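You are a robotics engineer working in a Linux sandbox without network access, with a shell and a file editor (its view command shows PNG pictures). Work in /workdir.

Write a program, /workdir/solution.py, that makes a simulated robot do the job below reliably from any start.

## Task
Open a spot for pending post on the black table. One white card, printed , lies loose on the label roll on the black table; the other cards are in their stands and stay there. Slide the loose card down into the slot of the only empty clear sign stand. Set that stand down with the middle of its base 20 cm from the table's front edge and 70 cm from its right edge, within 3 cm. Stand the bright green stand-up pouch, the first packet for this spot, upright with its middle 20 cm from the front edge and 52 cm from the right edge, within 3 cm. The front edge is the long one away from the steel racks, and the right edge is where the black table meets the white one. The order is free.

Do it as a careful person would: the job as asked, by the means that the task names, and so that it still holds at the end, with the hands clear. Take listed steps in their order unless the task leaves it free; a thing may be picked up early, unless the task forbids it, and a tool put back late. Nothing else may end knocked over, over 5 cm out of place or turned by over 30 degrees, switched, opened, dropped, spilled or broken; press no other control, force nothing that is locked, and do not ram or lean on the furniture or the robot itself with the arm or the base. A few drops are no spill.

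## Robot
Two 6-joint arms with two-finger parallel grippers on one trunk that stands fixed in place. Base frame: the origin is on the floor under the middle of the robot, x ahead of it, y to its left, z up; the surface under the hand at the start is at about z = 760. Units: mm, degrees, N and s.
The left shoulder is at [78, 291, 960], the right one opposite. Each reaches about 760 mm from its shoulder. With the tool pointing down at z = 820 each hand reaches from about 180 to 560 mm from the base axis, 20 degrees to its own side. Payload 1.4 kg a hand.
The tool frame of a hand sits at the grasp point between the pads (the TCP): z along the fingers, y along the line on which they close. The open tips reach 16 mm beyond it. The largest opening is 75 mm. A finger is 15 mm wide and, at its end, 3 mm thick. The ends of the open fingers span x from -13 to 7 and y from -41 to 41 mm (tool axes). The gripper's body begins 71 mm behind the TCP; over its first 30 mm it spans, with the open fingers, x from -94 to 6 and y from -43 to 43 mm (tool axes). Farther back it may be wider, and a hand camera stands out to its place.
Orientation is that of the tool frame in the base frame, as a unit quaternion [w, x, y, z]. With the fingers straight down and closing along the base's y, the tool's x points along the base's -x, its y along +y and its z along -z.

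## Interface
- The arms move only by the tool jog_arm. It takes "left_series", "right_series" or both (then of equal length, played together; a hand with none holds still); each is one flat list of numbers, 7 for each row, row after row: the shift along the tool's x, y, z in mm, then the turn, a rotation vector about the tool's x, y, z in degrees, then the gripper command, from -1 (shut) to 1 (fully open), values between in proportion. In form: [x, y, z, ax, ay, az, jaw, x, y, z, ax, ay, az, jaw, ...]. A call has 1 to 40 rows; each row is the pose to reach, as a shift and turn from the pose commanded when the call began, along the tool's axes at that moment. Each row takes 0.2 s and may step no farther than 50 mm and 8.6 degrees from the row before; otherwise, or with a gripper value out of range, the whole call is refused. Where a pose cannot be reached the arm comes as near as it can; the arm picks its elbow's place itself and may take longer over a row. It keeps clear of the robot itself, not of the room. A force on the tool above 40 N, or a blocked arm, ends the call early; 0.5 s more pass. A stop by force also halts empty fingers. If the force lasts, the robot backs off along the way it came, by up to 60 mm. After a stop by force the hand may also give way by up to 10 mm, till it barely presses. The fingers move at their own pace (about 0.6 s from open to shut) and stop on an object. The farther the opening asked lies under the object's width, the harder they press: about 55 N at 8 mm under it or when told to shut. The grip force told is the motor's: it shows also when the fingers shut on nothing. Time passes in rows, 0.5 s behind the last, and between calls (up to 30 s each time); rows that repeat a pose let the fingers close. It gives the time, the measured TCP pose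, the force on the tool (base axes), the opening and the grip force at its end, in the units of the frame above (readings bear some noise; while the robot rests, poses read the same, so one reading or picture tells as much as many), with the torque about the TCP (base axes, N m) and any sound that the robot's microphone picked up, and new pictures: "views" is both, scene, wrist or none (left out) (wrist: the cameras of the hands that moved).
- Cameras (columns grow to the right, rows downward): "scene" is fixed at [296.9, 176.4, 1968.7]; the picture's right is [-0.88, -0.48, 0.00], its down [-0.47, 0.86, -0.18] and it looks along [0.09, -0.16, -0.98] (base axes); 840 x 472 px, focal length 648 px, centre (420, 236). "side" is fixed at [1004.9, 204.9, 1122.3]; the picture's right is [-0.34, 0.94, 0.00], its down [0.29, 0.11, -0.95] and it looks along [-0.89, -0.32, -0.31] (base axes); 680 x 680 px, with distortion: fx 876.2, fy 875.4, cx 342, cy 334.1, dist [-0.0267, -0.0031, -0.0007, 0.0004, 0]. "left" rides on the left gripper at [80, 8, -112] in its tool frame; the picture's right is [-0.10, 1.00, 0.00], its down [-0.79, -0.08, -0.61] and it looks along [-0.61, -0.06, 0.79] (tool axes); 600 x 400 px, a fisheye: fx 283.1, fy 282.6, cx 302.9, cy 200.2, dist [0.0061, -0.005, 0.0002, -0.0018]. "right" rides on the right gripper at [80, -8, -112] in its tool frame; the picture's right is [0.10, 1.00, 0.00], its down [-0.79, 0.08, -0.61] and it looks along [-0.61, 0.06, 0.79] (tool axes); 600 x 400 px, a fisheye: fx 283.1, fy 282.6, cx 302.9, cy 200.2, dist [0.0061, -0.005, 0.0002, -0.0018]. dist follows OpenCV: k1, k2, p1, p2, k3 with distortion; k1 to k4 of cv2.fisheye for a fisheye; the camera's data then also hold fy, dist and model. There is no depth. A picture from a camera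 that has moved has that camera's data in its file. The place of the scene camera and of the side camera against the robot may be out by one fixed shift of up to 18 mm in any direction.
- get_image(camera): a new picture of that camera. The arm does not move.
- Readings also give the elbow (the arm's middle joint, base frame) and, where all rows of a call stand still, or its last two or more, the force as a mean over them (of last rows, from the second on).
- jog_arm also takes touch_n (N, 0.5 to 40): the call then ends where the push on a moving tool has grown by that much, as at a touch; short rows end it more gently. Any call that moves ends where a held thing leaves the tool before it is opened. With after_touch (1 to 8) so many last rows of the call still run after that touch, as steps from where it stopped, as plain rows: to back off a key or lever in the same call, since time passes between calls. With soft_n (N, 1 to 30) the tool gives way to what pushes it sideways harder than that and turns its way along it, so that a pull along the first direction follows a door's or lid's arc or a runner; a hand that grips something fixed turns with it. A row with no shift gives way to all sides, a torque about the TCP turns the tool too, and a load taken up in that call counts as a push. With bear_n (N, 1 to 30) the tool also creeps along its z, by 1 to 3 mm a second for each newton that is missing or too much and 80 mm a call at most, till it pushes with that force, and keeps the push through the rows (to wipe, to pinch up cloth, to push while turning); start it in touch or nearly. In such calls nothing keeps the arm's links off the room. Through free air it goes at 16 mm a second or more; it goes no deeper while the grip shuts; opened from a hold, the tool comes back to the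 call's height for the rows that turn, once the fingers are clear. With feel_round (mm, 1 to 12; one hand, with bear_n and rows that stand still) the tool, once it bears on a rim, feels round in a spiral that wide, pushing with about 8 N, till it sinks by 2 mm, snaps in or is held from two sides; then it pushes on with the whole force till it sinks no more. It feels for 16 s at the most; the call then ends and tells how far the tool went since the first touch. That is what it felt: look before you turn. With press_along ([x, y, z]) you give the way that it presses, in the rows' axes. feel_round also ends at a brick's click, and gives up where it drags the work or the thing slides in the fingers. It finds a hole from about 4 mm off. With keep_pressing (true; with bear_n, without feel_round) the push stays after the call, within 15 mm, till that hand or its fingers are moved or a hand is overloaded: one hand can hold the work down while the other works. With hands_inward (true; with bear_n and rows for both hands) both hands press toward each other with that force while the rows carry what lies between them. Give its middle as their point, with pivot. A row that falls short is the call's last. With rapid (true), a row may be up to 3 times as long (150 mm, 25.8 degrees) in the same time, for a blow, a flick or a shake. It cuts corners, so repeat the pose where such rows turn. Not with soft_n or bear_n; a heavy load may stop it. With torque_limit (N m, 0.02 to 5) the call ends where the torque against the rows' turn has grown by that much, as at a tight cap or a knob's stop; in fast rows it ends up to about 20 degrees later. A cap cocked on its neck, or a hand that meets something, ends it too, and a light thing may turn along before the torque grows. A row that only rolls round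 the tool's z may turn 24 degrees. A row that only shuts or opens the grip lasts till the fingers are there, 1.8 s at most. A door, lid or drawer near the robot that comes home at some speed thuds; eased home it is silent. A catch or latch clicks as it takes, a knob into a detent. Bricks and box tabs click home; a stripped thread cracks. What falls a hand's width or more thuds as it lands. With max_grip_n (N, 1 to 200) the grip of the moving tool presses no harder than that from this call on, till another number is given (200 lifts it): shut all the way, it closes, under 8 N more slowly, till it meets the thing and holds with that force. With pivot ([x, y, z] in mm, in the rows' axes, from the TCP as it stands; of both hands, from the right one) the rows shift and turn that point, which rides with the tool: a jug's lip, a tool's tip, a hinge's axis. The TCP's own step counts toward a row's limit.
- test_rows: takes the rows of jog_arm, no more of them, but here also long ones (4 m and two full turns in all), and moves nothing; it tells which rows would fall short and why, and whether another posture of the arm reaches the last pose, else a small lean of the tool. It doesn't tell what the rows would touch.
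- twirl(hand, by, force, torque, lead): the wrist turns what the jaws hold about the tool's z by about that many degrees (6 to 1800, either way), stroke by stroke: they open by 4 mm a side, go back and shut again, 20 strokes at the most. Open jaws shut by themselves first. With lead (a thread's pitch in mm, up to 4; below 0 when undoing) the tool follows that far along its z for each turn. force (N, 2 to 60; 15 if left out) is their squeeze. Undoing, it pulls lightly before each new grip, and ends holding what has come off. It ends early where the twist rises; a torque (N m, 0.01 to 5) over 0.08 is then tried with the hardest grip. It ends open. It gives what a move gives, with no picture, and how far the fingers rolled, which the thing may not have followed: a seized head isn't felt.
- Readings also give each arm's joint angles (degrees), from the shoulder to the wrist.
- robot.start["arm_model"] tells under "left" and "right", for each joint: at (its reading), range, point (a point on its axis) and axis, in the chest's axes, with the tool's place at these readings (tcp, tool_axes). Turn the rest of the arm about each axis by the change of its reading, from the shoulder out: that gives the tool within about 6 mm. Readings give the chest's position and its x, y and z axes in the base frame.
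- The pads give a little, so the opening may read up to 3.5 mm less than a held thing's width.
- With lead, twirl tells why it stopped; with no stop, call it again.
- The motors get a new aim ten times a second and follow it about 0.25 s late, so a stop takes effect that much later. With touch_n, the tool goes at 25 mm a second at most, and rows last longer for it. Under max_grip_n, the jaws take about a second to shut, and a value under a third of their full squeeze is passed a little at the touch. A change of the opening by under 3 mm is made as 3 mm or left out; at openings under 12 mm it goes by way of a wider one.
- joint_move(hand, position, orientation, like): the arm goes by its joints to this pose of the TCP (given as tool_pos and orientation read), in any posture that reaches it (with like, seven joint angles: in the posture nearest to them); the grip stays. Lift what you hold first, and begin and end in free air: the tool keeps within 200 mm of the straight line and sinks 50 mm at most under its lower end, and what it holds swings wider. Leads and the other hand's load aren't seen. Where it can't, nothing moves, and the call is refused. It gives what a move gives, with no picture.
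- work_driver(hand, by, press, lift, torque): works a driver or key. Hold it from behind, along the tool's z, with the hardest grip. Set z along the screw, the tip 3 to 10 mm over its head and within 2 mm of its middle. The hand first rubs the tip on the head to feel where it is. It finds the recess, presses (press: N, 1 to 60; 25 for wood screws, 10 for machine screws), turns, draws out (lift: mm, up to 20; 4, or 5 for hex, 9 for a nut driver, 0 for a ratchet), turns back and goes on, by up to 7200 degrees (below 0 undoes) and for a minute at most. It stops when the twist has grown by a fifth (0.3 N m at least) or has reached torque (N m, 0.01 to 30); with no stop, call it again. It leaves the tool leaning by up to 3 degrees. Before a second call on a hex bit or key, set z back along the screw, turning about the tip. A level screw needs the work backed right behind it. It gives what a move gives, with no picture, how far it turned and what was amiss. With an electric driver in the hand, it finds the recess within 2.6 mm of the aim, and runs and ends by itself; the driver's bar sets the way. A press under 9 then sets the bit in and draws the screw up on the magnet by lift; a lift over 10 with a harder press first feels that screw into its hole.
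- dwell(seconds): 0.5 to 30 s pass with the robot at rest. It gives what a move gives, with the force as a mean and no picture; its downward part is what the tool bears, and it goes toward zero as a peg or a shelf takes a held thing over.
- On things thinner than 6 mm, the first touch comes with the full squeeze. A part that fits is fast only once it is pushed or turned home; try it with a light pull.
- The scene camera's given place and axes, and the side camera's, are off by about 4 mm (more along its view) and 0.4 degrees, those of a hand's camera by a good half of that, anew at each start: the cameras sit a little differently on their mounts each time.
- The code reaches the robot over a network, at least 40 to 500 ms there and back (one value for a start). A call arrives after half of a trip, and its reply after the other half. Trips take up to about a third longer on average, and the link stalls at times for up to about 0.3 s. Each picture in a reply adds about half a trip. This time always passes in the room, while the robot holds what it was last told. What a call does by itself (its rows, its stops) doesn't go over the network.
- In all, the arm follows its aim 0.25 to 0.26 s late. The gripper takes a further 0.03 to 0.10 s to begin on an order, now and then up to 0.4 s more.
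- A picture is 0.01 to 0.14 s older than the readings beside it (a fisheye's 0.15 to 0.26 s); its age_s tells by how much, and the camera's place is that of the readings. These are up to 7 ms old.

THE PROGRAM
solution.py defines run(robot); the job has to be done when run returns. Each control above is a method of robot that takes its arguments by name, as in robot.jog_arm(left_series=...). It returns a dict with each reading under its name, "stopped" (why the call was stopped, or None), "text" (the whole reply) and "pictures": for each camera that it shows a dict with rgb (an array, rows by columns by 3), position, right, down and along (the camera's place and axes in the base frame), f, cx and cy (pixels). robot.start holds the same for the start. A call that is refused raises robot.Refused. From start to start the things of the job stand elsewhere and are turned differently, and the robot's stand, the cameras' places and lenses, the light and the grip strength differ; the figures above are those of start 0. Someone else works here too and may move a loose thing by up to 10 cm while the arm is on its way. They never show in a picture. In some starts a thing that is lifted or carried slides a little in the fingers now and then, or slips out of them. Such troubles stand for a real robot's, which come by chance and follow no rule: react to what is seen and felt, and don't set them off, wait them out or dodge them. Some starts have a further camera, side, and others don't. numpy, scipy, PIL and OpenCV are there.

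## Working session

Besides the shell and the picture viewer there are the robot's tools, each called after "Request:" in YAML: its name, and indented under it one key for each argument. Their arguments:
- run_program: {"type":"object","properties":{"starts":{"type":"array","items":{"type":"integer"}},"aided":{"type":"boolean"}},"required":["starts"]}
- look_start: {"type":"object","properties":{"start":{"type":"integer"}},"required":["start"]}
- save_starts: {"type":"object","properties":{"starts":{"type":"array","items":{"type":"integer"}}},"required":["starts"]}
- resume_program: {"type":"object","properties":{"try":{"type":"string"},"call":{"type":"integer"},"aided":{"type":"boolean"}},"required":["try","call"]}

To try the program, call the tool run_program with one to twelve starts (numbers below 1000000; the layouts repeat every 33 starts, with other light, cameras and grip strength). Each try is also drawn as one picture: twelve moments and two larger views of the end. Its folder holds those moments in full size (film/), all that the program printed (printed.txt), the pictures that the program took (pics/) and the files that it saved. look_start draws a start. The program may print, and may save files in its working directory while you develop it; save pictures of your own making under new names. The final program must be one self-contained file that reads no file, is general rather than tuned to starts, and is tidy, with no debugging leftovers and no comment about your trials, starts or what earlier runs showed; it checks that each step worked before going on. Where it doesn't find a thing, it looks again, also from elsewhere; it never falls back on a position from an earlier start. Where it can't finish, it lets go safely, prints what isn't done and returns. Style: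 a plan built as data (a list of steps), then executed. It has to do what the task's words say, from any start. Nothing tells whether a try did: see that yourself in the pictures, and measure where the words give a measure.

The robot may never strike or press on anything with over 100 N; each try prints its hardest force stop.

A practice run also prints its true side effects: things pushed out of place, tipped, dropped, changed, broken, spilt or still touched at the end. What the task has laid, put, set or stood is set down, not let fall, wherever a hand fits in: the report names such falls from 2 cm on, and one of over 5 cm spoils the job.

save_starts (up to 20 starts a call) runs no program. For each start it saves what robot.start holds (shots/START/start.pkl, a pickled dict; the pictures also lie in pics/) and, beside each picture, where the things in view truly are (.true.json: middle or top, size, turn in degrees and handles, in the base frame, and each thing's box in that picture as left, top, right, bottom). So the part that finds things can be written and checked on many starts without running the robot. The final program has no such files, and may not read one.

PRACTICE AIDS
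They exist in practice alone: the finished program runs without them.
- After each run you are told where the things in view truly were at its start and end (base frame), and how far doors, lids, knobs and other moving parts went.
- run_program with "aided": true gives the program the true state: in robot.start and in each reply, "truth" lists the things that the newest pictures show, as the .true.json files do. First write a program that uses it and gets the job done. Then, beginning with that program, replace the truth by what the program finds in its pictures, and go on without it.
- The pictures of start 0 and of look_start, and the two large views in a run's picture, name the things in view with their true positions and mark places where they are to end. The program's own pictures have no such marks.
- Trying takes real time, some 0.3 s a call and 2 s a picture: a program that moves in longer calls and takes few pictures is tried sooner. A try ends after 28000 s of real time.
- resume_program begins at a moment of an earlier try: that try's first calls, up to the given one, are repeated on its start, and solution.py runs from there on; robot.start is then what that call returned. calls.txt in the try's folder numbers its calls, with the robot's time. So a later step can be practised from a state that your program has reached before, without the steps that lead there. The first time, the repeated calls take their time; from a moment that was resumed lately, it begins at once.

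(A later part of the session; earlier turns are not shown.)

```bash
cd /workdir; cat dev/p5_job.py
```

```text
# ---------------------------------------------------------------- ways to hold the things

FINGERTIP = 16.0
FINGER_EDGE = np.linspace((-8, 0, FINGERTIP), (-58, 0, FINGERTIP - 60), 61)  # the sloping one
FINGER_PAD = np.array([(x, 0, z) for first, _, z in FINGER_EDGE for x in np.arange(first, 7)])  # a point per mm2
LEAST_PINCHED = 60  # mm2 of the card
SIDE = {'left': 1, 'right': -1}
OTHER = {'left': 'right', 'right': 'left'}
# Tool axes for pinching a sheet whose x runs away from the hand and whose z is its face, camera outermost.
PINCH = {hand: pose(axes=[[0, 0, 1], [side, 0, 0], [0, side, 0]]) for hand, side in SIDE.items()}

Grasp = namedtuple('Grasp', 'hand frame gap force approach')


def stand_grasps():
    """Pinches of the panel between its rails, best first."""
    for hand, swing in itertools.product(('left', 'right'), (0, 15, -15, 30, -30)):
        frame = MOUTH @ pose([14, 3 * SIDE[hand], -1.5]) @ turn(z=-swing * SIDE[hand]) @ PINCH[hand]
        yield Grasp(hand, frame, 36.0, 200, 52.0)


def pouch_grasps():
    """Gentle grips across the upper half of the pouch, best first."""
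    for lean, hand, flip in itertools.product((10, 20, -5, 28, 36, -20), ('right', 'left'), (0, 180)):
        place = pose([-lean / 4, 0, POUCH_HEIGHT - 52 + abs(lean) / 4.5])
        yield Grasp(hand, turn(z=flip) @ place @ turn(y=180 - lean), 58.0, 12, 78.0)


def card_pinches(roll):
    """Level pinches of the card's top left corner that just pass the roll, all in the card's frame."""
    for swing in (-10, 0, 10, -20, 20, -35, 35):
        for across in np.arange(34, 56, 0.5):
            frame = pose([-23, across, 0]) @ turn(z=swing) @ PINCH['left'] @ back(FINGERTIP)
            if norm(apply(inv(roll) @ frame, FINGER_EDGE)[:, :2]).min() > ROLL_RADIUS:
                if (distance_to('card', inv(frame), FINGER_PAD) < 0).sum() > LEAST_PINCHED:
                    yield frame
                break


GRASPS = {'stand': stand_grasps, 'pouch': pouch_grasps}


# ---------------------------------------------------------------- the job

CARRY_HEIGHT = 26.0
CLOSE_ENOUGH = 16.0  # to a goal; the rest of the tolerance is left for errors of measuring
# Tool places and forward leans of a left hand that looks at the table. The first keeps the scene camera's view free.
LOOKOUTS = [((225, 440, 270), 9), ((300, 470, 270), 10), ((260, 320, 270), 10), ((350, 100, 255), 12)]

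# From the pinch of the card, in the tool's axes: where the hand looks at it, and the way in from there.
WAY_IN = [(-35, 95, -20), (0, 30, -23), (0, 0, -21), (0, 0, 0)]
CARD_GAP = 24.0
LEVEL_POSTURE = np.array([40.0, 50, 120, -70, 90, -90])

# The card goes in by its lower left corner: the corner's place in MOUTH, the card's skew and its twist.
LEADING_CORNER = pose([CARD_HEIGHT / 2, CARD_WIDTH / 2, 0])
Stroke = namedtuple('Stroke', 'depth across height skew twist')
HOVER = Stroke(-22, 34, 12, 12, 3)
THREADING = [
    [Stroke(-6, 34.5, 7, 12, 3)],                                   # over the open middle of the slot
    [Stroke(9, 34.5, 6, 12, 3), Stroke(9, 34.5, -1.2, 12, 3)],      # corner onto the panel
    [Stroke(9, 46, -1.2, 12, 2)],                                   # along it under the left lip
    [Stroke(9, 46.5, 0.5, 7.5, -1.2), Stroke(11, 46.5, 0.5, 0, -1.2),
     Stroke(24, 45.5, 1, 0, 0)],                                    # the other corner under the right lip
]
SUNK = Stroke(50, 45.3, 1.3, 0, 0)


class Job:
    def __init__(self, robot):
        self.robot = robot
        self.belief = Belief(robot.start)
        self.arms = {hand: Arm(robot, self.belief, hand) for hand in MOUNTS}
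        self.seen = set()  # the things that were found since they were last touched
        self.seated = False
        self.card_taken_at = None

    # ---- looking

    def view(self, camera):
        reply = self.robot.get_image(camera=camera)
        DEBUG.truth = reply.get('truth'); DEBUG.snaps[len(self.robot.calls)] = (self.belief.snapshot(), dict(self.belief.angles), dict(self.belief.gaps))  #D
        return View(camera, reply['pictures'][camera], self.belief.gaps.get(camera))

    def find(self, view, thing):
        score = self.belief.find(view, thing)
        DEBUG.seen(self, view, thing, score)  #D
        if score:
            self.seen.add(thing)
        return score > 0

    def views_around(self):
        """Pictures of the table with the arms out of the way, then from one place after the other."""
        for hand in self.arms:
            self.look_out(hand)
        yield self.view('scene')
        for lookout, hand in itertools.product(LOOKOUTS, ('right', 'left')):
            self.look_out(OTHER[hand])
            self.look_out(hand, lookout)
            yield self.view(hand)

    def locate(self, *things):
        self.seen -= set(things)
        for view in self.views_around():
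            missing = [thing for thing in things if thing not in self.seen and not self.find(view, thing)]
            self.refine(view, [thing for thing in ('card', 'pouch', 'table') if thing not in things])
            things = missing
            if not missing:
                return
        raise Failed('could not find the ' + ' or the '.join(things))

    def refine(self, view, things):
        """Learns about cameras and arms from known things. The roll shows only as a rim under the card."""
        belief = self.belief
        for thing in things:
            if thing in self.seen and not (thing == 'card' and self.seated):
                belief.observe(view, thing)
                DEBUG.seen(self, view, thing, DEBUG.last[2])  #D
        if 'card' in self.seen and not belief.holder['card'] and not self.seated:
            if 'roll' not in belief or norm((belief['roll'] - belief['card'])[:2, 3]) > ROLL_RADIUS:
                belief.reset('roll', on_table(*belief['card'][:2, 3], 0), (14, 14, 0, 0, 0, 0))
            belief.observe(view, 'roll')
            DEBUG.seen(self, view, 'roll', DEBUG.last[2])  #D

    def glance(self, camera):
        """Takes note of whatever has moved, as far as one picture shows it."""
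        view = self.view(camera)
        for thing in sorted(self.seen - {'table'}, key=lambda thing: (bool(self.belief.holder[thing]), thing)):
            if not (thing == 'card' and self.seated):
                self.find(view, thing)
        self.refine(view, [])

    def goal(self, thing):
        if 'table' not in self.seen:
            raise Failed("the table's edges are not known")
        x, y, _ = apply(self.belief['table'], [*GOALS[thing], 0])
        return on_table(x, y, heading(self.belief['table']))

    # ---- moving about

    def clearance(self, arm, angles, gap=None, skip=()):
        """The least distance of an arm, and of what it holds, from the other arm, the things and the table."""
        belief = self.belief
        points, radii = arm.balls(angles, gap)
        known = [thing for thing in BOXES if thing in belief]
        for thing in known:
            if belief.holder[thing] == arm.hand:
                load = apply(arm.tool_at(angles) @ belief.values[thing], skin(thing))
                points, radii = np.vstack([points, load]), np.r_[radii, np.zeros(len(load))]
        distances = [distance_to(thing, belief[thing], points) for thing in known
                     if thing not in skip and belief.holder[thing] != arm.hand]
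        return min((np.min([points[:, 2] - TABLE_Z, *distances], 0) - radii).min(),
                   gap_between((points, radii), belief.balls(OTHER[arm.hand])) - 10)

    def travel(self, arm, posture, gap=None):
        """Swings an arm to a posture, raising it at the shoulder as far as it takes to pass over things."""
        wide = max(arm.gap, gap or 0)
        need = min(30.0, self.clearance(arm, arm.aim, wide) - 3, self.clearance(arm, posture, wide) - 3)
        raise_by = -np.eye(6)[1]
        for first, last in sorted(itertools.product((0, 10, 20, 32), repeat=2), key=sum):
            stops = [np.maximum(angles + lift * raise_by, arm.chain.low)
                     for angles, lift in ((arm.aim, first), (posture, last)) if lift]
            path = arm.swing([*stops, posture])
            if all(self.clearance(arm, angles, wide) >= need and arm.chain.trunk_gap(angles) > -2 for angles in path):
                arm.follow(path, gap=gap)
                return
        raise Failed(f'no clear way for the {arm.hand} arm')

    def look_out(self, hand, lookout=LOOKOUTS[0]):
        arm, ((x, y, height), lean) = self.arms[hand], lookout
        place = on_table(x, y * SIDE[hand], 0, height)
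        posture = arm.solve(arm.first_in_reach(place @ turn(y=180 - lean - more) for more in (0, 4, 8, 16)))
        if np.abs(posture - arm.angles).max() > 5 or arm.gap > 25:
            self.travel(arm, posture, gap=15.0)

    def watch(self, arm, target, eye, busy):
        """Brings a hand's camera as near to a place as it can get, looking at a target past the fingers.

        It leaves room for the other arm in all the postures in which that one will be busy.
        """
        other = self.arms[OTHER[arm.hand]]
        taken = [other.balls(posture) for posture in busy]

        def faults(angles):
            camera = arm.tool_at(angles) @ MOUNTS[arm.hand]
            bearing = unit(apply(inv(camera), target)) - unit([0, -0.42, 1])
            own = arm.balls(angles)
            room = min(self.clearance(arm, angles) + 10, *(gap_between(own, balls) for balls in taken))
            return np.r_[(camera[:3, 3] - eye) / 25, bearing * [4, 25, 10], (angles - arm.chain.at) / 90,
                         max(0.0, 42 - room) / 3]

        starts = [np.array([35, 45, 60, 25, 60, roll], float) for roll in (-90, 0, 90)]
        best = min((least_squares(faults, start, bounds=(arm.chain.low, arm.chain.high), max_nfev=25)
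                    for start in starts), key=lambda result: result.cost)
        DEBUG.log('watch', best.x, best.cost, (arm.tool_at(best.x) @ MOUNTS[arm.hand])[:3, 3] - target)  #D
        self.travel(arm, best.x)

    def withdraw(self, arm, distance):
        """Backs a hand out along its fingers, bearing off as far as the arm's reach calls for."""
        backed = arm.tool_at(arm.aim) @ back(distance)
        asides = np.array([(0, 0, 0), (-0.25, 0, 0), (0.3, 0, 0.3), (-0.5, 0, 0), (0.6, 0, 0.6), (1, 0, 1)])
        arm.line(arm.first_in_reach(pose(aside) @ backed for aside in distance * asides), step=10)

    # ---- the stand and the pouch

    def load(self, thing):
        return [thing, 'card'] if thing == 'stand' and self.seated else [thing]

    def choose_grasp(self, thing, target):
        """The first grasp that an arm can take and carry to the target with room to spare, else the roomiest."""
        options = []
        for grasp in GRASPS[thing]():
            arm = self.arms[grasp.hand]
            tools = [self.belief[thing] @ grasp.frame @ back(grasp.approach + away) for away in (-30, 25)]
            tools += [pose([4, 0, lift]) @ place @ grasp.frame
                      for place in (self.belief[thing], target) for lift in (-4, CARRY_HEIGHT + 3)]
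            if all(arm.reaches(tool, arm.chain.at) for tool in tools):
                room = min(self.clearance(arm, arm.solve(tool, arm.chain.at), grasp.gap, self.load(thing))
                           for tool in tools)
                options.append((min(room, 6), -len(options), grasp))
                if room >= 6:
                    break
        if not options or max(options)[0] < 0:
            raise Failed(f'no way to grasp the {thing}')
        return max(options)[2]

    def carry_route(self, thing, start, target):
        """Poses that take a thing round the others just over the table or, failing that, over them."""
        others = [other for other in BOXES if other in self.belief and other not in self.load(thing)]
        ends = np.array([[*place[:2, 3], heading(place)] for place in (start, target)])
        surface = skin(thing)

        def room(spots):
            points = np.array([apply(on_table(*spot, CARRY_HEIGHT), surface) for spot in spots])
            return np.min([distance_to(other, self.belief[other], points).min() for other in others])

        need = min(18.0, room(ends) - 2)
        routes = [ends]
        for axis, line in itertools.product((0, 1), range(-200, 201, 20)):
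            bends = ends.copy()
            bends[:, axis] = ends[0, axis] + line
            routes.append(np.array([ends[0], *bends, ends[1]]))
        for route in sorted(routes, key=lambda spots: norm(np.diff(spots[:, :2], axis=0)).sum()):
            if room(np.vstack([np.linspace(a, b, 14) for a, b in zip(route, route[1:])])) >= need:
                DEBUG.log('route', need, route.round().tolist())  #D
                return [on_table(*spot, CARRY_HEIGHT) for spot in route]
        DEBUG.log('route over')  #D
        return [on_table(*spot, CARRY_HEIGHT + (POUCH_HEIGHT if thing == 'stand' else ROLL_HEIGHT)) for spot in ends]

    def reach_for(self, thing, target):
        """Brings a hand up to a thing, starting over for as long as the thing turns out to have moved."""
        for _ in range(4):
            grasp = self.choose_grasp(thing, target)
            arm = self.arms[grasp.hand]
            self.look_out(OTHER[arm.hand])
            aimed = self.belief[thing] @ grasp.frame
            self.travel(arm, arm.solve(aimed @ back(grasp.approach + 20), arm.chain.at), gap=grasp.gap)
            for nearer in (True, False):
                if not self.find(self.view(arm.hand), thing):
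                    raise Failed(f'lost sight of the {thing}')
                if norm(between(aimed, self.belief[thing] @ grasp.frame)) > 22:
                    break
                aimed = self.belief[thing] @ grasp.frame
                if not nearer:
                    return grasp
                arm.line(aimed @ back(grasp.approach), step=12)
        raise Failed(f'the {thing} does not stay in place')

    def check_held(self, arm, thing):
        if arm.gap < 1.2 or not self.find(self.view(arm.hand), thing):
            raise Failed(f'the {thing} is not in the hand')

    def holding_at(self, thing, spot):
        """The tool's pose that holds a thing at a spot, leaning back a little if the arm's reach calls for it."""
        arm, grip = self.arms[self.belief.holder[thing]], inv(self.belief.values[thing])
        return arm.first_in_reach(pose(spot[:3, 3], rot([0, -lean, 0]) @ spot[:3, :3]) @ grip
                                  for lean in (0, 2, 4, -3, 7, 10))

    def place(self, thing):
        belief, target = self.belief, self.goal(thing)
        if thing not in self.seen:
            self.locate(thing)
        grasp = self.reach_for(thing, target)
        arm, start = self.arms[grasp.hand], belief[thing]
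        arm.line(start @ grasp.frame, step=12)
        arm.grip(0.0, max_grip_n=grasp.force)
        belief.reset(thing, inv(arm.tool) @ start, (3, 3, 2, 2, 2, 3), arm.hand)
        arm.line(up(CARRY_HEIGHT) @ arm.tool, step=6)
        self.check_held(arm, thing)
        self.glance('scene')
        route = self.carry_route(thing, start, target)
        arm.line(*[self.holding_at(thing, spot) for spot in route], step=15)
        self.check_held(arm, thing)
        self.glance(OTHER[arm.hand])
        self.set_down(thing, self.goal(thing))
        self.find(self.view(arm.hand), thing)
        self.locate('stand', 'pouch')

    def set_down(self, thing, spot):
        belief = self.belief
        arm, grasp = self.arms[belief.holder[thing]], next(GRASPS[thing]())
        if arm.gap >= 1.2:
            arm.line(self.holding_at(thing, up(-2) @ spot), step=5)
        arm.grip(grasp.gap)
        belief.reset(thing, spot, (6, 6, 0, 0, 0, 3))
        self.seen.discard(thing)
        self.withdraw(arm, grasp.approach + 10)

    def is_placed(self, thing):
        DEBUG.log('miss', thing, (self.belief[thing] - self.goal(thing))[:2, 3] if {thing, 'table'} <= self.seen else None)  #D
        return {thing, 'table'} <= self.seen and norm((self.belief[thing] - self.goal(thing))[:3, 3]) < CLOSE_ENOUGH

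    # ---- the card

    def way_to_card(self):
        """Tool poses along WAY_IN, dipping toward the card as far as reach calls for, and the level pinch.

        Of the ways that pass the other things, the flattest is taken.
        """
        arm, card, ways = self.arms['left'], self.belief['card'], []
        for rank, frame in enumerate(card_pinches(inv(card) @ self.belief['roll'])):
            try:
                tools = [arm.first_in_reach((card @ frame @ pose(spot) @ up(FINGERTIP) @ turn(x=dip) @ back(FINGERTIP)
                                             for dip in range(0, 27, 2)), LEVEL_POSTURE) for spot in WAY_IN]
                path = arm.straight(tools, 10, arm.solve(tools[0], LEVEL_POSTURE))
            except Failed:
                continue
            room = min(self.clearance(arm, angles, CARD_GAP, skip=('card', 'roll')) for angles in path)
            dip = between(card @ frame, tools[-1])[3]
            if room > -2 and dip < 19:
                ways.append((dip + 3 * rank + 2 * max(0, 5 - room), tools, frame, room, dip))
        if not ways:
            raise Failed('no clear way to pinch the card')
        DEBUG.log('pinch', [(between(np.eye(4), w[2] @ up(FINGERTIP) @ inv(PINCH['left']))[[1, 5]], round(w[3]), round(w[4])) for w in sorted(ways, key=lambda way: way[0])[:1]])  #D
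        return min(ways, key=lambda way: way[0])[1:3]

    def take_card(self):
        """The left hand pinches the corner of the card that juts out over the roll."""
        belief, arm = self.belief, self.arms['left']
        self.locate('card')
        for _ in range(4):
            aimed = belief['card']
            self.travel(arm, arm.solve(self.way_to_card()[0][0], LEVEL_POSTURE), gap=CARD_GAP)
            view = self.view('left')
            if not self.find(view, 'card'):
                raise Failed('lost sight of the card')
            self.refine(view, [])
            if norm(between(aimed, belief['card'])) < 20:
                break
        (*way, pinch), frame = self.way_to_card()
        arm.line(*way, step=10)
        arm.settle(way[-1], within=4)
        arm.line(pinch, step=4)
        arm.settle(pinch, within=2)
        DEBUG.side(self)  #D
        arm.grip(0.0, max_grip_n=200)
        belief.reset('card', inv(frame), (2.5, 2.5, 0.5, 0.5, 0.5, 3), 'left')
        self.card_taken_at = pinch
        arm.line(up(40) @ arm.tool, step=8)
        DEBUG.side(self)  #D

    def over_slot(self, stroke):
        """The tool's pose that holds the card as a stroke asks."""
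        corner = pose(stroke[:3]) @ turn(x=-stroke.twist) @ turn(z=-stroke.skew)
        return self.belief['stand'] @ MOUTH @ corner @ inv(LEADING_CORNER) @ inv(self.belief.values['card'])

    def card_in_slot(self):
        return between(self.belief['stand'] @ MOUTH, self.belief['card'] @ LEADING_CORNER)

    def look_at_slot(self):
        """Finds stand and card anew, as either gives way at a touch. Returns the picture of the card's face."""
        self.belief.loosen('stand', (1.5, 1.5, 0, 0, 0, 1))
        self.belief.loosen('card', (0.5, 0.5, 0, 0, 0, 0.5))
        edge_on, face_on = self.view('left'), self.view('right')
        if not any([self.find(edge_on, 'stand'), self.find(face_on, 'stand')]):
            raise Failed('lost sight of the stand')
        if not self.find(face_on, 'card'):
            self.seen.discard('card')
            raise Failed('the card is not in the hand')
        DEBUG.log('rel', self.card_in_slot(), 'tip', between(self.belief.values['card'], up(FINGERTIP) @ inv(PINCH['left'])))  #D
        return face_on

    def under_lips(self, view):
        """The near lip must cover the card. The far one hardly shows, so there the card's height counts too."""
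        depth, _, height = self.card_in_slot()[:3]
        far, near = lip_cover(view, inv(self.belief.camera(view.camera)) @ self.belief['card'], depth)
        DEBUG.log('cover', depth, height, far, near)  #D
        return bool(depth > 15 and near > 1.5 and (far > 1.0 or height < 3.0))

    def thread_card(self):
        arm = self.arms['left']
        for strokes in THREADING:
            for repeated in (strokes, strokes[-1:], strokes[-1:]):
                arm.line(*map(self.over_slot, repeated), step=2.5)
                view = self.look_at_slot()
                if abs(self.card_in_slot()[1] - strokes[-1].across) < 2.2:
                    break
        if not self.under_lips(view):
            DEBUG.side(self)  #D
            raise Failed('the card missed the slot')

    def insert_card(self):
        belief, arm = self.belief, self.arms['left']
        if not belief.holder.get('card'):
            self.take_card()
        self.travel(arm, arm.solve(self.over_slot(HOVER)))
        if self.find(self.view('left'), 'stand') and norm(between(arm.tool, self.over_slot(HOVER))) > 12:
            self.travel(arm, arm.solve(self.over_slot(HOVER)))
        busy = arm.straight([self.over_slot(strokes[-1]) for strokes in (*THREADING, [SUNK])])
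        self.watch(self.arms['right'], *apply(belief['stand'], [(34, 0, 60), (95, -90, 220)]), busy)
        self.look_at_slot()
        self.thread_card()
        arm.line(self.over_slot(SUNK), step=2.5)
        if not self.under_lips(self.look_at_slot()):
            raise Failed('the card missed the slot')
        arm.grip(14.0)
        belief.reset('card', belief['stand'] @ MOUTH @ pose([SLOT_DEPTH - CARD_HEIGHT / 2, 0, 1]), (5, 2, 1, 0, 0, 1))
        self.withdraw(arm, 45)
        view = self.look_at_slot()
        self.seated = self.under_lips(view) and bool(self.card_in_slot()[0] > SLOT_DEPTH - 3.5)
        belief.shapes['stand'] = Stand(empty=False)
        self.locate('stand', 'pouch')

    def is_seated(self):
        return self.seated

    # ---- before, between and after the steps

    def survey(self):
        self.locate('card', 'stand', 'pouch')
        for lookout in LOOKOUTS:
            self.look_out('left')
            self.look_out('right', lookout)
            view = self.view('right')
            self.refine(view, ['card', 'pouch'])
            if self.find(view, 'table'):
                self.refine(self.view('left'), ['stand', 'card', 'pouch'])
                self.refine(self.view('scene'), ['table'])
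                return
        raise Failed("could not find the table's corner")

    def is_surveyed(self):
        return {'table', 'card', 'stand', 'pouch'} <= self.seen

    def recover(self):
        """Gets the hands clear after a mishap and looks at where things have got to."""
        belief = self.belief
        for thing in GOALS:
            if belief.holder.get(thing):
                self.set_down(thing, on_table(*belief[thing][:2, 3], heading(belief[thing])))
        if belief.holder.get('card'):
            arm = self.arms['left']
            depth = self.card_in_slot()[0]
            if norm(self.card_in_slot()[:3]) < 100 and depth > HOVER.depth:
                arm.line(pose((HOVER.depth - depth) * (belief['stand'] @ MOUTH)[:3, 0]) @ arm.tool, step=4)
            if 'card' in self.seen:
                return
            arm.grip(24.0)
            belief.reset('card', on_table(*belief['roll'][:2, 3], 0, ROLL_HEIGHT), (9, 9, 0, 0, 0, 9))
        for arm in self.arms.values():
            if self.clearance(arm, arm.angles) < 15:
                self.withdraw(arm, 60)
        self.locate('stand', 'pouch')


Step = namedtuple('Step', 'aim action check arguments tries')

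PLAN = [
    Step('find the table and the things', Job.survey, Job.is_surveyed, (), 2),
    Step('set the stand down on its spot', Job.place, Job.is_placed, ('stand',), 4),
    Step('stand the pouch on its spot', Job.place, Job.is_placed, ('pouch',), 4),
    Step('slide the card into the stand', Job.insert_card, Job.is_seated, (), 3),
    Step('set the stand down on its spot', Job.place, Job.is_placed, ('stand',), 2),
    Step('stand the pouch on its spot', Job.place, Job.is_placed, ('pouch',), 2),
]


def attempt(job, action, *arguments):
    try:
        action(job, *arguments)
        return True
    except (Failed, job.robot.Refused) as trouble:
        print('Trouble:', trouble)
        import traceback; DEBUG.log('TROUBLE', trouble, '@', *[f.name for f in traceback.extract_tb(trouble.__traceback__)[1:]]); DEBUG.side(job)  #D
        return False


def run(robot):
    job, done = Job(robot), {}
    for step in PLAN:
        DEBUG.log('STEP', step.aim)  #D
        for _ in range(step.tries):
            if step.check(job, *step.arguments):
                break
            if not attempt(job, step.action, *step.arguments):
                attempt(job, Job.recover)
        done[step.aim] = step.check(job, *step.arguments)
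    missing = [aim for aim, worked in done.items() if not worked]
    print('Not done: ' + '; '.join(missing) if missing else 'Done.')
```

```bash
cd /workdir; cat dev/debug.py dev/tail.py dev/ed.py dev/ev.py dev/sum.sh dev/lg.sh; cat dev/ksim.py
```

```text
import pickle as _pickle, os as _os, time as _time
np.set_printoptions(precision=2, suppress=True, linewidth=170)
class _Debug:
    fits = []; keep = False; lines = []; last = (0, 0, 0, 0)
    def fit(self, view, thing, fit):
        if self.keep: self.fits.append((view, thing, fit, getattr(view, 'last', None) if fit.score else None))
        self.last = (thing, view.camera, round(fit.score, 2), round(fit.surprise, 1))
    def log(self, *a):
        self.lines.append(' '.join(f'{x:.2f}' if isinstance(x, (float, np.floating)) else str(x) for x in a))
        if self.keep == 'echo': print(self.lines[-1])
    def draw(self, view, sc=1, best=True):
        im = (255 * (view.rgb[:, :, ::-1] / 255.) ** .7).astype(np.uint8)
        im = cv2.resize(im, None, fx=sc, fy=sc, interpolation=cv2.INTER_CUBIC)
        cs, _ = cv2.findContours((view.clear > .5).astype(np.uint8), cv2.RETR_LIST, cv2.CHAIN_APPROX_NONE)
        cv2.drawContours(im, [(c * sc).astype(np.int32) for c in cs], -1, (255, 120, 0), 1)
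        top = {}
        for v, thing, fit, last in self.fits:
            if v.rgb is view.rgb and last is not None and (thing not in top or fit.score >= top[thing][0].score): top[thing] = (fit, last)
        for k, (thing, (fit, (px, n, sh, found, inl, state))) in enumerate(top.items()):
            good = np.zeros(len(px), bool); good[np.flatnonzero(found)[inl]] = True
            for p, g in zip(px, good): cv2.circle(im, tuple(int(x) for x in ((p + .5) * sc - .5) * 16), 16 if sc > 1 else 10, (0, 255, 0) if g else (0, 0, 255), -1, cv2.LINE_AA, 4)
            cv2.putText(im, f'{thing} {fit.score:.2f} n{norm(state):.1f}', (5, 36 + 16 * k), 0, .5, (0, 255, 255), 1)
        return im
DEBUG = _Debug()
_NAMES = {'stand': 'pending sign stand', 'pouch': 'green stand-up pouch', 'card': 'status card', 'roll': 'label roll', 'table': 'black table'}
def _true(thing):
    c = [t for t in (DEBUG.truth or []) if t['name'] == _NAMES[thing] and (thing != 'card' or t['centre'][0] < 700)]
    return (c[0]['centre'], c[0].get('yaw'), c[0].get('tilt')) if c else ''
def _seen(job, view, thing, score):
    b = job.belief
    DEBUG.log('see', view.camera, thing, float(score), f'n{DEBUG.last[3]}', *((b[thing][:3, 3].round(1), heading(b[thing])) if thing in b.values else ()), _true(thing))
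def _side(job):
    if SIDE_PICTURES:
        DEBUG.truth = job.robot.get_image(camera='side').get('truth'); DEBUG.log('side', *[f'{t} {_true(t)}' for t in ('card', 'stand', 'pouch', 'roll')] if DEBUG.truth else ())
DEBUG.snaps = {}
DEBUG.seen, DEBUG.side, DEBUG.truth = _seen, _side, None
SIDE_PICTURES = True
DEBUG.events = []; DEBUG.depth = 0
def _wrap(name):
    f = getattr(Belief, name)
    def g(self, *a, **k):
        if not DEBUG.depth: DEBUG.events.append((name, [('view', x.index, dict(self.gaps)) if isinstance(x, View) else x for x in a], k, {n: (type(v).__name__, dict(vars(v))) for n, v in self.shapes.items()}))
        DEBUG.depth += 1
        try: return f(self, *a, **k)
        finally: DEBUG.depth -= 1
    setattr(Belief, name, g)
for _n in ('reset', 'loosen', 'moved', 'observe', 'find'): _wrap(_n)
class _Rec:
    def __init__(s, robot): s._r = robot; s.start = robot.start; s.Refused = robot.Refused; s.calls = []
    def __getattr__(s, name):
        def call(**kw):
            try: r = getattr(s._r, name)(**kw)
            except s.Refused as e:
                s.calls.append((name, kw, str(e))); DEBUG.log('REFUSED', name, e); raise
            s.calls.append((name, kw, r))
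            if name == 'get_image': DEBUG.log(f'[{len(s.calls)}] {kw["camera"]}')
            return r
        return call
_run = run
def run(robot):
    import traceback
    rec = _Rec(robot)
    try: _run(rec)
    except Exception: DEBUG.log(traceback.format_exc()); print('CRASH', traceback.format_exc()[-300:])
    open('log.txt', 'w').write('\n'.join(DEBUG.lines) + '\n'); _pickle.dump((robot.start, rec.calls), open('rec.pkl', 'wb'))
    _pickle.dump(DEBUG.snaps, open('snaps.pkl', 'wb')); _pickle.dump(DEBUG.events[7:], open('events.pkl', 'wb'))
def sub(f,a,b,n=1):
    s=open(f).read(); assert s.count(a)>=1,(f,a); assert n!=1 or s.count(a)==1,(f,a,s.count(a)); open(f,'w').write(s.replace(a,b))
def span(f,a,b,new):
    s=open(f).read(); i=s.index(a); j=s.index(b,i) if b else len(s); open(f,'w').write(s[:i]+new+s[j:])
from lib import *
from lib import _true
def truth_of(reply,thing):
    DEBUG.truth=reply.get('truth'); t=_true(thing)
    if not t: return None
    c=np.array(t[0]); return c-{'stand':[0,0,26],'pouch':[0,0,69],'roll':[0,0,33.5],'card':[0,0,0],'table':[439,1070,-380]}[thing]
def play(run,cb=None,stop=1e9):
    st,calls=pickle.load(open(f'../runs/{run}/rec.pkl','rb')); E=pickle.load(open(f'../runs/{run}/events.pkl','rb')); B=Belief(st); cache={}
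    for name,a,k,shapes in E:
        a=list(a)
        if name in ('observe','find'):
            _,i,gaps=a[0]; B.gaps=gaps; cam=calls[i-1][1]['camera']
            if i>stop: break
            for n,(c,v) in shapes.items(): B.shapes[n]=object.__new__(globals()[c]); vars(B.shapes[n]).update(v)
            if i not in cache: cache={i:View(cam,calls[i-1][2]['pictures'][cam],gaps.get(cam))}
            a[0]=cache[i]; DEBUG.fits=[] if not DEBUG.fits or DEBUG.fits[-1][0].rgb is not a[0].rgb else DEBUG.fits
            if name=='observe' and a[1] not in B: continue
            sc=getattr(B,name)(*a,**k)
            if cb: cb(B,i,a[0],a[1],sc,truth_of(calls[i-1][2],a[1]))
        else:
            if name=='reset' and a[0]=='card' and len(a)>3: print('   card grip z',B.tool('left')[:3,3].round(1))
            getattr(B,name)(*a,**k)
    return B
if __name__=='__main__':
    DEBUG.keep=True
    def cb(B,i,v,thing,sc,T):
        if thing not in B: return print(i,v.camera,thing,'none')
        l=DEBUG.fits[-1][3]
        print(i,v.camera,thing,f'{sc:.2f}',f'n{norm(l[5]):.1f}' if l else '',(B[thing][:3,3]-T).round(1) if T is not None else '',*((B.values[v.camera+' offset'],B.values[v.camera+' play']) if v.camera!='scene' else ()))
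    play(sys.argv[1],cb)
#!/bin/bash
for d in /workdir/runs/$1_*; do echo "== $(basename $d)"; grep -E "${2:-TROUBLE|^miss|^cover|Error|REFUSED}" $d/log.txt | uniq | cut -c1-170 | tr '\n' ';' | sed 's/  */ /g'; echo; done
#!/bin/bash
# lg.sh RUN from to
sed -n "$2,$3p" /workdir/runs/$1/log.txt | sed -E 's/ dq \[[^]]*\]//; s/\.0([], ])/\1/g; s/  */ /g; s/\[ /[/g; s/, None//g' | cut -c1-${4:-200}
# kinematic simulator: perfect perception (with field of view), no dynamics.  ksim.py first last [move]
from lib import *
import io,contextlib
def simulate(seed,move,verbose=False):
    R=np.random.default_rng(seed); st=pickle.load(open(f'../shots/{seed%33}/start.pkl','rb')); T=truth0(seed)
    W={'table':on_table(*T['table'],0),'stand':on_table(*T['stand'],0),'pouch':on_table(*T['pouch'],0),'roll':on_table(*T['roll'],0),'card':on_table(*T['card'],0,67.5)}
    sh=pose([*R.normal(size=2)*5,0]); W={k:sh@v for k,v in W.items()}
    notes=[]; state={'move':move,'job':None}; worst={}
    class Rob:
        start=st; calls=[]
        class Refused(Exception): pass
    def coworker(arm):
        th=state['move']; B=arm.belief
        if th and norm(arm.tool[:3,3]-W[th][:3,3])<260:
            state['move']=None
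            for _ in range(200):
                a=R.uniform(0,360); d=R.uniform(40,100); new=pose(rot([0,0,a])@[d,0,0])@W[th]@turn(z=R.uniform(-15,15)); P=apply(new,skin(th))
                if P[:,0].min()>W['table'][0,3] and all(distance_to(o,W[o],P).min()>(25 if th=='roll' else 8) for o in BOXES if o!=th and (th,o)!=('roll','card')):
                    if th=='roll': W['card']=new@inv(W[th])@W['card']
                    notes.append(f'moved {th} {(new-W[th])[:2,3].round()} {heading(new):.0f}'); W[th]=new; break
    def follow(self,path,gap=None,**o):
        B=self.belief
        if gap is not None: B.gaps[self.hand]=gap
        prev=self.aim
        for q in path:
            step=between(self.chain.forward(prev),self.chain.forward(q))
            if norm(step[:3])>45 or norm(step[3:])>7.8 or np.abs(q-prev).max()>25: notes.append(f'JUMP {(q-prev).round()}')
            prev=q; p,r=self.balls(q)
            for th in BOXES:
                if th in B and B.holder[th]: continue
                d=(distance_to(th,W[th],p)-r); fn=sys._getframe(1); names=[]
                while fn:
                    if fn.f_code.co_name=='place': state['thing']=fn.f_locals['thing']
                    names.append(fn.f_code.co_name); fn=fn.f_back
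                ctx=[n for n in names if n in ('travel','take_card','insert_card','place','recover')][0]
                if ctx=='place' and th==state.get('thing'): d=d[16:]
                if ctx=='take_card' and th in ('card','roll') or ctx=='insert_card' and th in ('card','stand'): d=d[16:]
                if d.min()<0: worst[ctx,self.hand[0],th]=min(worst.get((ctx,self.hand[0],th),0),round(d.min()))
        self.aim=B.angles[self.hand]=path[-1]; coworker(self)
    def grip(self,gap,**o): self.belief.gaps[self.hand]=max(gap,3)
    def view(self,cam):
        v=copy.copy(views[cam])
        if cam in MOUNTS: v.clear=v._clear_of_gripper(self.belief.gaps[cam])
        return v
    def observe(B,v,th,*a):
        if not B.holder.get(th):
            old=B.values.get(th); B.values[th]=W[th]; B.holder[th]=None
        rel=inv(B.camera(v.camera))@B[th]; seen=trace(B._unhidden(v,th),rel,*B.shapes[th].outline(rel))[2].mean()
        if seen<(0.15 if th=='table' else 0.3) and not B.holder[th]:
            if old is None: del B.values[th]
            else: B.values[th]=old
        return float(seen>=(0.15 if th=='table' else 0.3))
    def reset(B,name,value,sigma,holder=None):
        if B.holder.get(name) and not holder: W[name]=value
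        B.values[name],B.holder[name]=(R.normal(size=6)*OFFSET_SIGMA*.8 if 'offset' in name else value),holder
    views={c:View(c,st['pictures'][c],None if c=='scene' else 75) for c in ('scene','left','right')}
    Arm.follow,Arm.grip,Job.view,Belief.observe,Belief.find,Belief.reset,Belief.loosen=follow,grip,view,observe,observe,reset,lambda *a:None
    def place(j,th): state['thing']=th; _place(j,th)
    Job.place=place; Job.under_lips=lambda *a:True; DEBUG.side=lambda j:None; DEBUG.keep='echo' if verbose else False
    out=io.StringIO(); t=time.time()
    if verbose: run(Rob())
    else:
        with contextlib.redirect_stdout(out): run(Rob())
    o=list(dict.fromkeys(out.getvalue().strip().split('\n')))
    if o!=['Done.'] or worst or any('JUMP' in n for n in notes): print(seed,T['table'],notes[:3],worst,o[:3],o[-1][:60] if len(o)>3 else '',f'{time.time()-t:.0f}s',flush=True)
_place=Job.place
if __name__=='__main__':
    a,b=int(sys.argv[1]),int(sys.argv[2])
    for s in range(a,b+1): simulate(s,sys.argv[3] if len(sys.argv)>3 else None,a==b)
```

```bash
cd /workdir; ls runs | tail -30 | tr '\n' ' '; dev/lg.sh 014_505 1 32 170; for r in 014_31 014_707; do echo == $r; grep -n "STEP\|^miss\|TROUBLE" runs/$r/log.txt | cut -c1-80 | tr '\n' ';'; done
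```

```text
012_start16 012_start17 012_start18 012_start19 012_start20 012_start21 013_start10 013_start17 013_start21 013_start22 013_start23 013_start24 013_start25 013_start26 013_start27 013_start28 013_start29 013_start30 014_start101 014_start202 014_start303 014_start31 014_start32 014_start33 014_start37 014_start40 014_start404 014_start505 014_start606 014_start707 == 014_31
== 014_707sed: can't read /workdir/runs/014_505/log.txt: No such file or directory
grep: runs/014_31/log.txt: No such file or directory
grep: runs/014_707/log.txt: No such file or directory
```

```bash
cd /workdir; for d in runs/01[234]_*; do echo -n "$(basename $d) "; awk '/STEP set the stand/{exit} /^see/ && !/roll/ {printf "%s/%s %s %s; ", substr($2,1,1), substr($3,1,2), $4, $5}' $d/log.txt; echo; done
```

```text
012_start10 s/ca 0.83 n3.2; s/st 0.97 n0.9; s/po 0.89 n3.1; r/ca 0.32 n3.7; r/po 0.88 n2.6; r/ta 0.77 n1.0; l/st 1.00 n0.5; l/ca 0.77 n1.4; l/po 1.00 n0.7; s/ta 1.00 n0.8; 
012_start11 s/ca 0.84 n3.4; s/st 0.89 n1.5; s/po 0.98 n3.4; r/ca 0.62 n0.8; r/po 0.89 n1.8; r/ta 0.86 n0.8; l/st 0.99 n1.2; l/ca 0.72 n0.3; l/po 1.00 n1.3; s/ta 1.00 n1.1; 
012_start12 s/ca 0.84 n3.3; s/st 0.99 n0.9; s/po 1.00 n3.1; r/ca 0.16 n2.6; r/po 0.98 n2.0; r/ta 0.96 n2.6; l/st 1.00 n1.5; l/ca 0.84 n1.1; l/po 0.46 n0.4; s/ta 1.00 n0.7; 
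012_start13 s/ca 0.83 n3.3; s/st 0.99 n0.8; s/po 0.96 n3.3; r/ca 0.95 n0.9; r/po 0.89 n2.7; r/ta 0.96 n1.9; l/st 1.00 n2.0; l/ca 1.00 n1.5; l/po 0.92 n0.5; s/ta 1.00 n1.2; 
012_start14 s/ca 0.84 n3.2; s/st 0.95 n1.3; s/po 0.96 n3.5; r/ca 0.55 n5.0; r/po 0.89 n1.8; r/ta 0.84 n0.7; l/st 1.00 n2.1; l/ca 0.99 n1.8; l/po 0.94 n0.6; s/ta 0.92 n0.9; 
012_start15 s/ca 0.84 n3.5; s/st 0.92 n1.8; s/po 0.97 n3.4; r/ca 0.44 n4.2; r/po 0.97 n1.7; r/ta 0.83 n1.3; l/st 1.00 n2.0; l/ca 0.36 n1.3; l/po 1.00 n0.9; s/ta 0.99 n0.9; 
012_start16 s/ca 0.84 n3.2; s/st 0.89 n1.5; s/po 0.96 n3.5; r/ca 0.82 n0.5; r/po 0.90 n1.5; r/ta 0.78 n0.8; l/st 1.00 n1.8; l/ca 0.67 n0.9; l/po 0.96 n0.6; s/ta 0.98 n0.9; 
012_start17 s/ca 0.83 n3.3; s/st 0.97 n1.0; s/po 0.88 n3.1; r/ca 0.42 n4.0; r/po 0.90 n3.0; r/ta 0.90 n2.2; l/st 1.00 n2.9; l/ca 0.84 n0.9; l/po 0.99 n0.9; s/ta 1.00 n2.1; 
012_start18 s/ca 0.83 n3.2; s/st 1.00 n0.8; s/po 1.00 n3.0; r/ca 1.00 n0.5; r/po 0.89 n1.8; r/ta 0.96 n1.9; l/st 0.99 n1.3; l/ca 0.82 n0.6; l/po 1.00 n0.8; s/ta 1.00 n1.1; 
012_start19 s/ca 0.83 n3.1; s/st 0.90 n0.8; s/po 0.94 n3.4; r/ca 0.43 n5.4; r/po 0.98 n2.0; r/ta 0.99 n0.7; l/st 1.00 n2.8; l/ca 0.43 n1.0; l/po 1.00 n1.4; s/ta 0.95 n0.8; 
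012_start20 s/ca 0.84 n3.2; s/st 0.99 n1.4; s/po 0.95 n3.2; r/ca 0.53 n5.3; r/po 0.82 n2.6; r/ta 0.98 n1.2; l/st 1.00 n1.6; l/ca 0.77 n0.4; l/po 1.00 n1.1; s/ta 1.00 n1.6; 
012_start21 s/ca 0.83 n3.2; s/st 1.00 n1.3; s/po 1.00 n3.0; r/ca 0.46 n4.5; r/po 0.78 n2.3; r/ta 0.00 n2.3; s/st 1.00 n0.5; s/po 1.00 n0.8; s/ca 1.00 n0.2; s/ca 1.00 n0.2; s/st 1.00 n0.4; s/po 1.00 n0.8; r/ca 1.00 n0.6; r/po 0.88 n1.7; r/ta 0.00 n2.3; s/st 1.00 n0.3; s/po 1.00 n0.7; s/ca 1.00 n0.1; 
013_start10 s/ca 0.83 n3.2; s/st 0.97 n0.8; s/po 0.89 n3.1; r/ca 0.45 n5.1; r/po 0.88 n2.6; r/ta 0.78 n1.2; l/st 0.99 n0.6; l/ca 0.70 n1.4; l/po 1.00 n0.7; s/ta 1.00 n0.8; 
013_start17 s/ca 0.83 n3.3; s/st 0.97 n1.0; s/po 0.93 n3.2; r/ca 0.34 n3.4; r/po 0.90 n3.0; r/ta 0.81 n1.8; l/st 1.00 n3.0; l/ca 0.77 n0.8; l/po 1.00 n1.0; s/ta 1.00 n2.1; 
013_start21 s/ca 0.83 n3.2; s/st 1.00 n1.3; s/po 1.00 n3.0; r/ca 0.47 n4.6; r/po 0.84 n2.5; r/ta 0.98 n0.9; l/st 1.00 n1.6; l/ca 1.00 n2.0; l/po 1.00 n1.2; s/ta 1.00 n0.8; 
013_start22 s/ca 0.84 n3.3; s/st 0.90 n1.2; s/po 0.92 n3.5; r/ca 0.53 n0.7; r/po 0.77 n1.3; r/ta 0.91 n0.6; l/st 1.00 n3.1; l/ca 0.84 n0.9; l/po 1.00 n1.0; s/ta 0.95 n1.6; 
013_start23 s/ca 0.83 n3.1; s/st 1.00 n0.9; s/po 0.80 n3.3; r/ca 0.52 n1.3; r/po 0.85 n1.9; r/ta 0.82 n0.6; l/st 1.00 n2.6; l/ca 0.75 n0.6; l/po 1.00 n0.9; s/ta 1.00 n1.2; 
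013_start24 s/ca 0.83 n3.4; s/st 0.90 n1.0; s/po 0.94 n3.6; r/ca 0.60 n1.3; r/po 0.88 n1.9; r/ta 0.83 n0.4; l/st 1.00 n1.7; l/ca 0.43 n0.9; l/po 0.97 n0.9; s/ta 0.90 n1.4; 
013_start25 s/ca 0.84 n3.2; s/st 0.98 n1.3; s/po 0.88 n3.5; r/ca 0.32 n4.2; r/po 0.90 n2.3; r/ta 0.79 n0.8; l/st 1.00 n1.2; l/ca 0.60 n0.8; l/po 0.99 n1.2; s/ta 0.96 n1.7; 
013_start26 s/ca 0.84 n3.1; s/st 0.94 n1.1; s/po 0.99 n3.2; r/ca 0.18 n3.0; r/po 0.88 n2.0; r/ta 1.00 n0.7; l/st 1.00 n2.1; l/ca 0.84 n0.8; l/po 1.00 n0.5; s/ta 0.99 n1.0; 
013_start27 s/ca 0.84 n3.2; s/st 1.00 n0.9; s/po 0.93 n3.2; r/ca 0.34 n3.5; r/po 0.95 n2.4; r/ta 0.79 n0.8; l/st 1.00 n0.7; l/ca 0.75 n1.4; l/po 1.00 n1.0; s/ta 0.95 n0.5; 
013_start28 s/ca 0.83 n3.4; s/st 1.00 n0.9; s/po 1.00 n3.0; r/ca 0.36 n4.6; r/po 0.91 n2.2; r/ta 0.92 n1.1; l/st 1.00 n1.9; l/ca 0.77 n1.2; l/po 0.96 n0.6; s/ta 0.97 n1.7; 
013_start29 s/ca 0.83 n3.5; s/st 1.00 n1.5; s/po 1.00 n3.0; r/ca 0.87 n1.8; r/po 0.92 n2.3; r/ta 0.91 n0.4; l/st 1.00 n3.0; l/ca 1.00 n2.2; l/po 0.99 n1.4; s/ta 1.00 n0.8; 
013_start30 s/ca 0.84 n3.2; s/st 1.00 n1.0; s/po 1.00 n3.1; r/ca 0.16 n2.6; r/po 0.86 n2.5; r/ta 0.81 n1.1; l/st 1.00 n2.4; l/ca 0.75 n1.2; l/po 0.98 n1.3; s/ta 0.98 n1.4; 
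014_start101 s/ca 0.83 n3.3; s/st 0.98 n1.0; s/po 0.91 n3.1; r/ca 0.37 n5.8; r/po 0.92 n2.9; r/ta 0.81 n0.9; l/st 1.00 n1.6; l/ca 0.65 n0.4; l/po 1.00 n0.8; s/ta 1.00 n1.2; 
014_start202 s/ca 0.84 n3.1; s/st 1.00 n1.0; s/po 1.00 n3.0; r/ca 0.52 n3.0; r/po 1.00 n2.7; r/ta 0.76 n1.1; l/st 1.00 n0.8; l/ca 0.48 n1.4; l/po 0.98 n1.2; s/ta 1.00 n1.6; 
014_start303 s/ca 0.84 n3.1; s/st 1.00 n1.2; s/po 1.00 n3.2; r/ca 0.93 n1.5; r/po 0.85 n1.3; r/ta 0.82 n0.2; l/st 1.00 n2.2; l/ca 0.89 n0.9; l/po 1.00 n1.0; s/ta 1.00 n0.9; 
014_start31 s/ca 0.84 n3.4; s/st 0.99 n1.1; s/po 0.88 n3.3; r/ca 0.45 n5.3; r/po 0.87 n2.0; r/ta 0.91 n0.5; l/st 1.00 n1.7; l/ca 0.89 n1.3; l/po 1.00 n1.2; s/ta 0.99 n0.6; 
014_start32 s/ca 0.83 n3.2; s/st 1.00 n1.1; s/po 0.97 n3.3; r/ca 0.39 n4.3; r/po 0.84 n2.1; r/ta 0.78 n1.1; l/st 1.00 n2.7; l/ca 0.87 n1.1; l/po 0.96 n1.2; s/ta 1.00 n1.4; 
014_start33 s/ca 0.83 n3.2; s/st 1.00 n0.9; s/po 0.91 n3.4; r/ca 0.55 n5.5; r/po 0.88 n2.0; r/ta 0.82 n0.6; l/st 1.00 n2.3; l/ca 0.29 n0.3; l/po 1.00 n1.0; s/ta 1.00 n1.1; 
014_start37 s/ca 0.83 n3.3; s/st 0.90 n1.0; s/po 0.97 n3.3; r/ca 0.49 n2.9; r/po 0.90 n2.8; r/ta 0.66 n0.9; l/st 1.00 n0.9; l/ca 0.22 n0.7; l/po 1.00 n0.9; s/ta 0.98 n1.1; 
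014_start40 s/ca 0.85 n3.2; s/st 0.96 n0.6; s/po 1.00 n3.7; r/ca 0.98 n1.4; r/po 0.89 n2.2; r/ta 0.82 n0.3; l/st 1.00 n0.9; l/ca 0.62 n0.7; l/po 1.00 n1.0; s/ta 0.98 n1.5; 
014_start404 s/ca 0.83 n3.1; s/st 0.94 n1.1; s/po 0.92 n3.6; r/ca 0.29 n3.0; r/po 0.91 n2.3; r/ta 0.77 n1.0; l/st 1.00 n2.1; l/ca 0.60 n0.5; l/po 1.00 n0.9; s/ta 0.99 n1.1; 
014_start505 s/ca 0.83 n3.5; s/st 0.99 n1.0; s/po 0.93 n3.0; r/ca 0.56 n4.4; r/po 0.02 n0.2; r/ta 0.90 n0.7; l/st 1.00 n1.5; l/ca 0.75 n0.9; l/po 0.98 n1.0; s/ta 0.14 n0.3; 
014_start606 s/ca 0.85 n3.2; s/st 0.98 n0.9; s/po 0.91 n3.4; r/ca 0.84 n1.2; r/po 0.93 n1.9; r/ta 0.92 n0.6; l/st 1.00 n1.1; l/ca 0.77 n1.5; l/po 0.91 n0.3; s/ta 1.00 n1.4; 
014_start707 s/ca 0.84 n3.3; s/st 0.95 n1.1; s/po 0.94 n3.6; r/ca 0.48 n5.8; r/po 0.94 n1.6; r/ta 0.85 n0.3; l/st 1.00 n2.1; l/ca 0.96 n2.0; l/po 0.96 n1.4; s/ta 0.90 n0.8; 
```

```bash
cd /workdir; for d in runs/01[1234]_*; do awk -v R=$(basename $d) '/^see/ {e=0.55; if($3=="roll")e=0.45; if($3=="table")e=0.35; n=substr($5,2)+0; if ($4>=e && n<=5.5 && $4 < e+0.1*(n-2.5)) print R, NR, $0}' $d/log.txt | cut -c1-150; done
```

```text
012_start13 88 see left card 0.57 n2.8 [665.1  20.2 827.5] 58.00 ([460.0, -70.0, 828.0], 90.0, 0)
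012_start14 10 see right card 0.55 n5.0 [ 510.6 -178.8  827.5] -0.11 ([510.0, -170.0, 828.0], 90.0, 0)
013_start10 88 see left card 0.65 n4.8 [ 481.  -421.   827.5] -90.55 ([560.0, -120.0, 828.0], 90.0, 0)
013_start27 88 see left card 0.61 n4.9 [ 475.6 -409.2  827.5] -88.75 ([560.0, -120.0, 828.0], 90.0, 0)
014_start101 88 see left card 0.67 n4.7 [ 481.9 -430.   827.5] -90.89 ([560.0, -120.0, 828.0], 90.0, 0)
014_start33 10 see right card 0.55 n5.5 [ 516.8 -119.8  827.5] 0.01 ([510.0, -120.0, 828.0], 90.0, 0)
014_start404 88 see left card 0.66 n5.0 [ 484.3 -424.3  827.5] -91.43 ([560.0, -120.0, 828.0], 90.0, 0)
014_start505 10 see right card 0.56 n4.4 [ 568.5 -110.3  827.5] 0.06 ([560.0, -120.0, 828.0], 90.0, 0)
014_start505 47 see right card 0.71 n4.8 [ 555.7 -198.8  827.5] 1.04 ([560.0, -120.0, 828.0], 90.0, 0)
014_start606 88 see left card 0.63 n4.7 [666.1 -39.9 827.5] -122.00 ([460.0, -120.0, 828.0], 90.0, 0)
```

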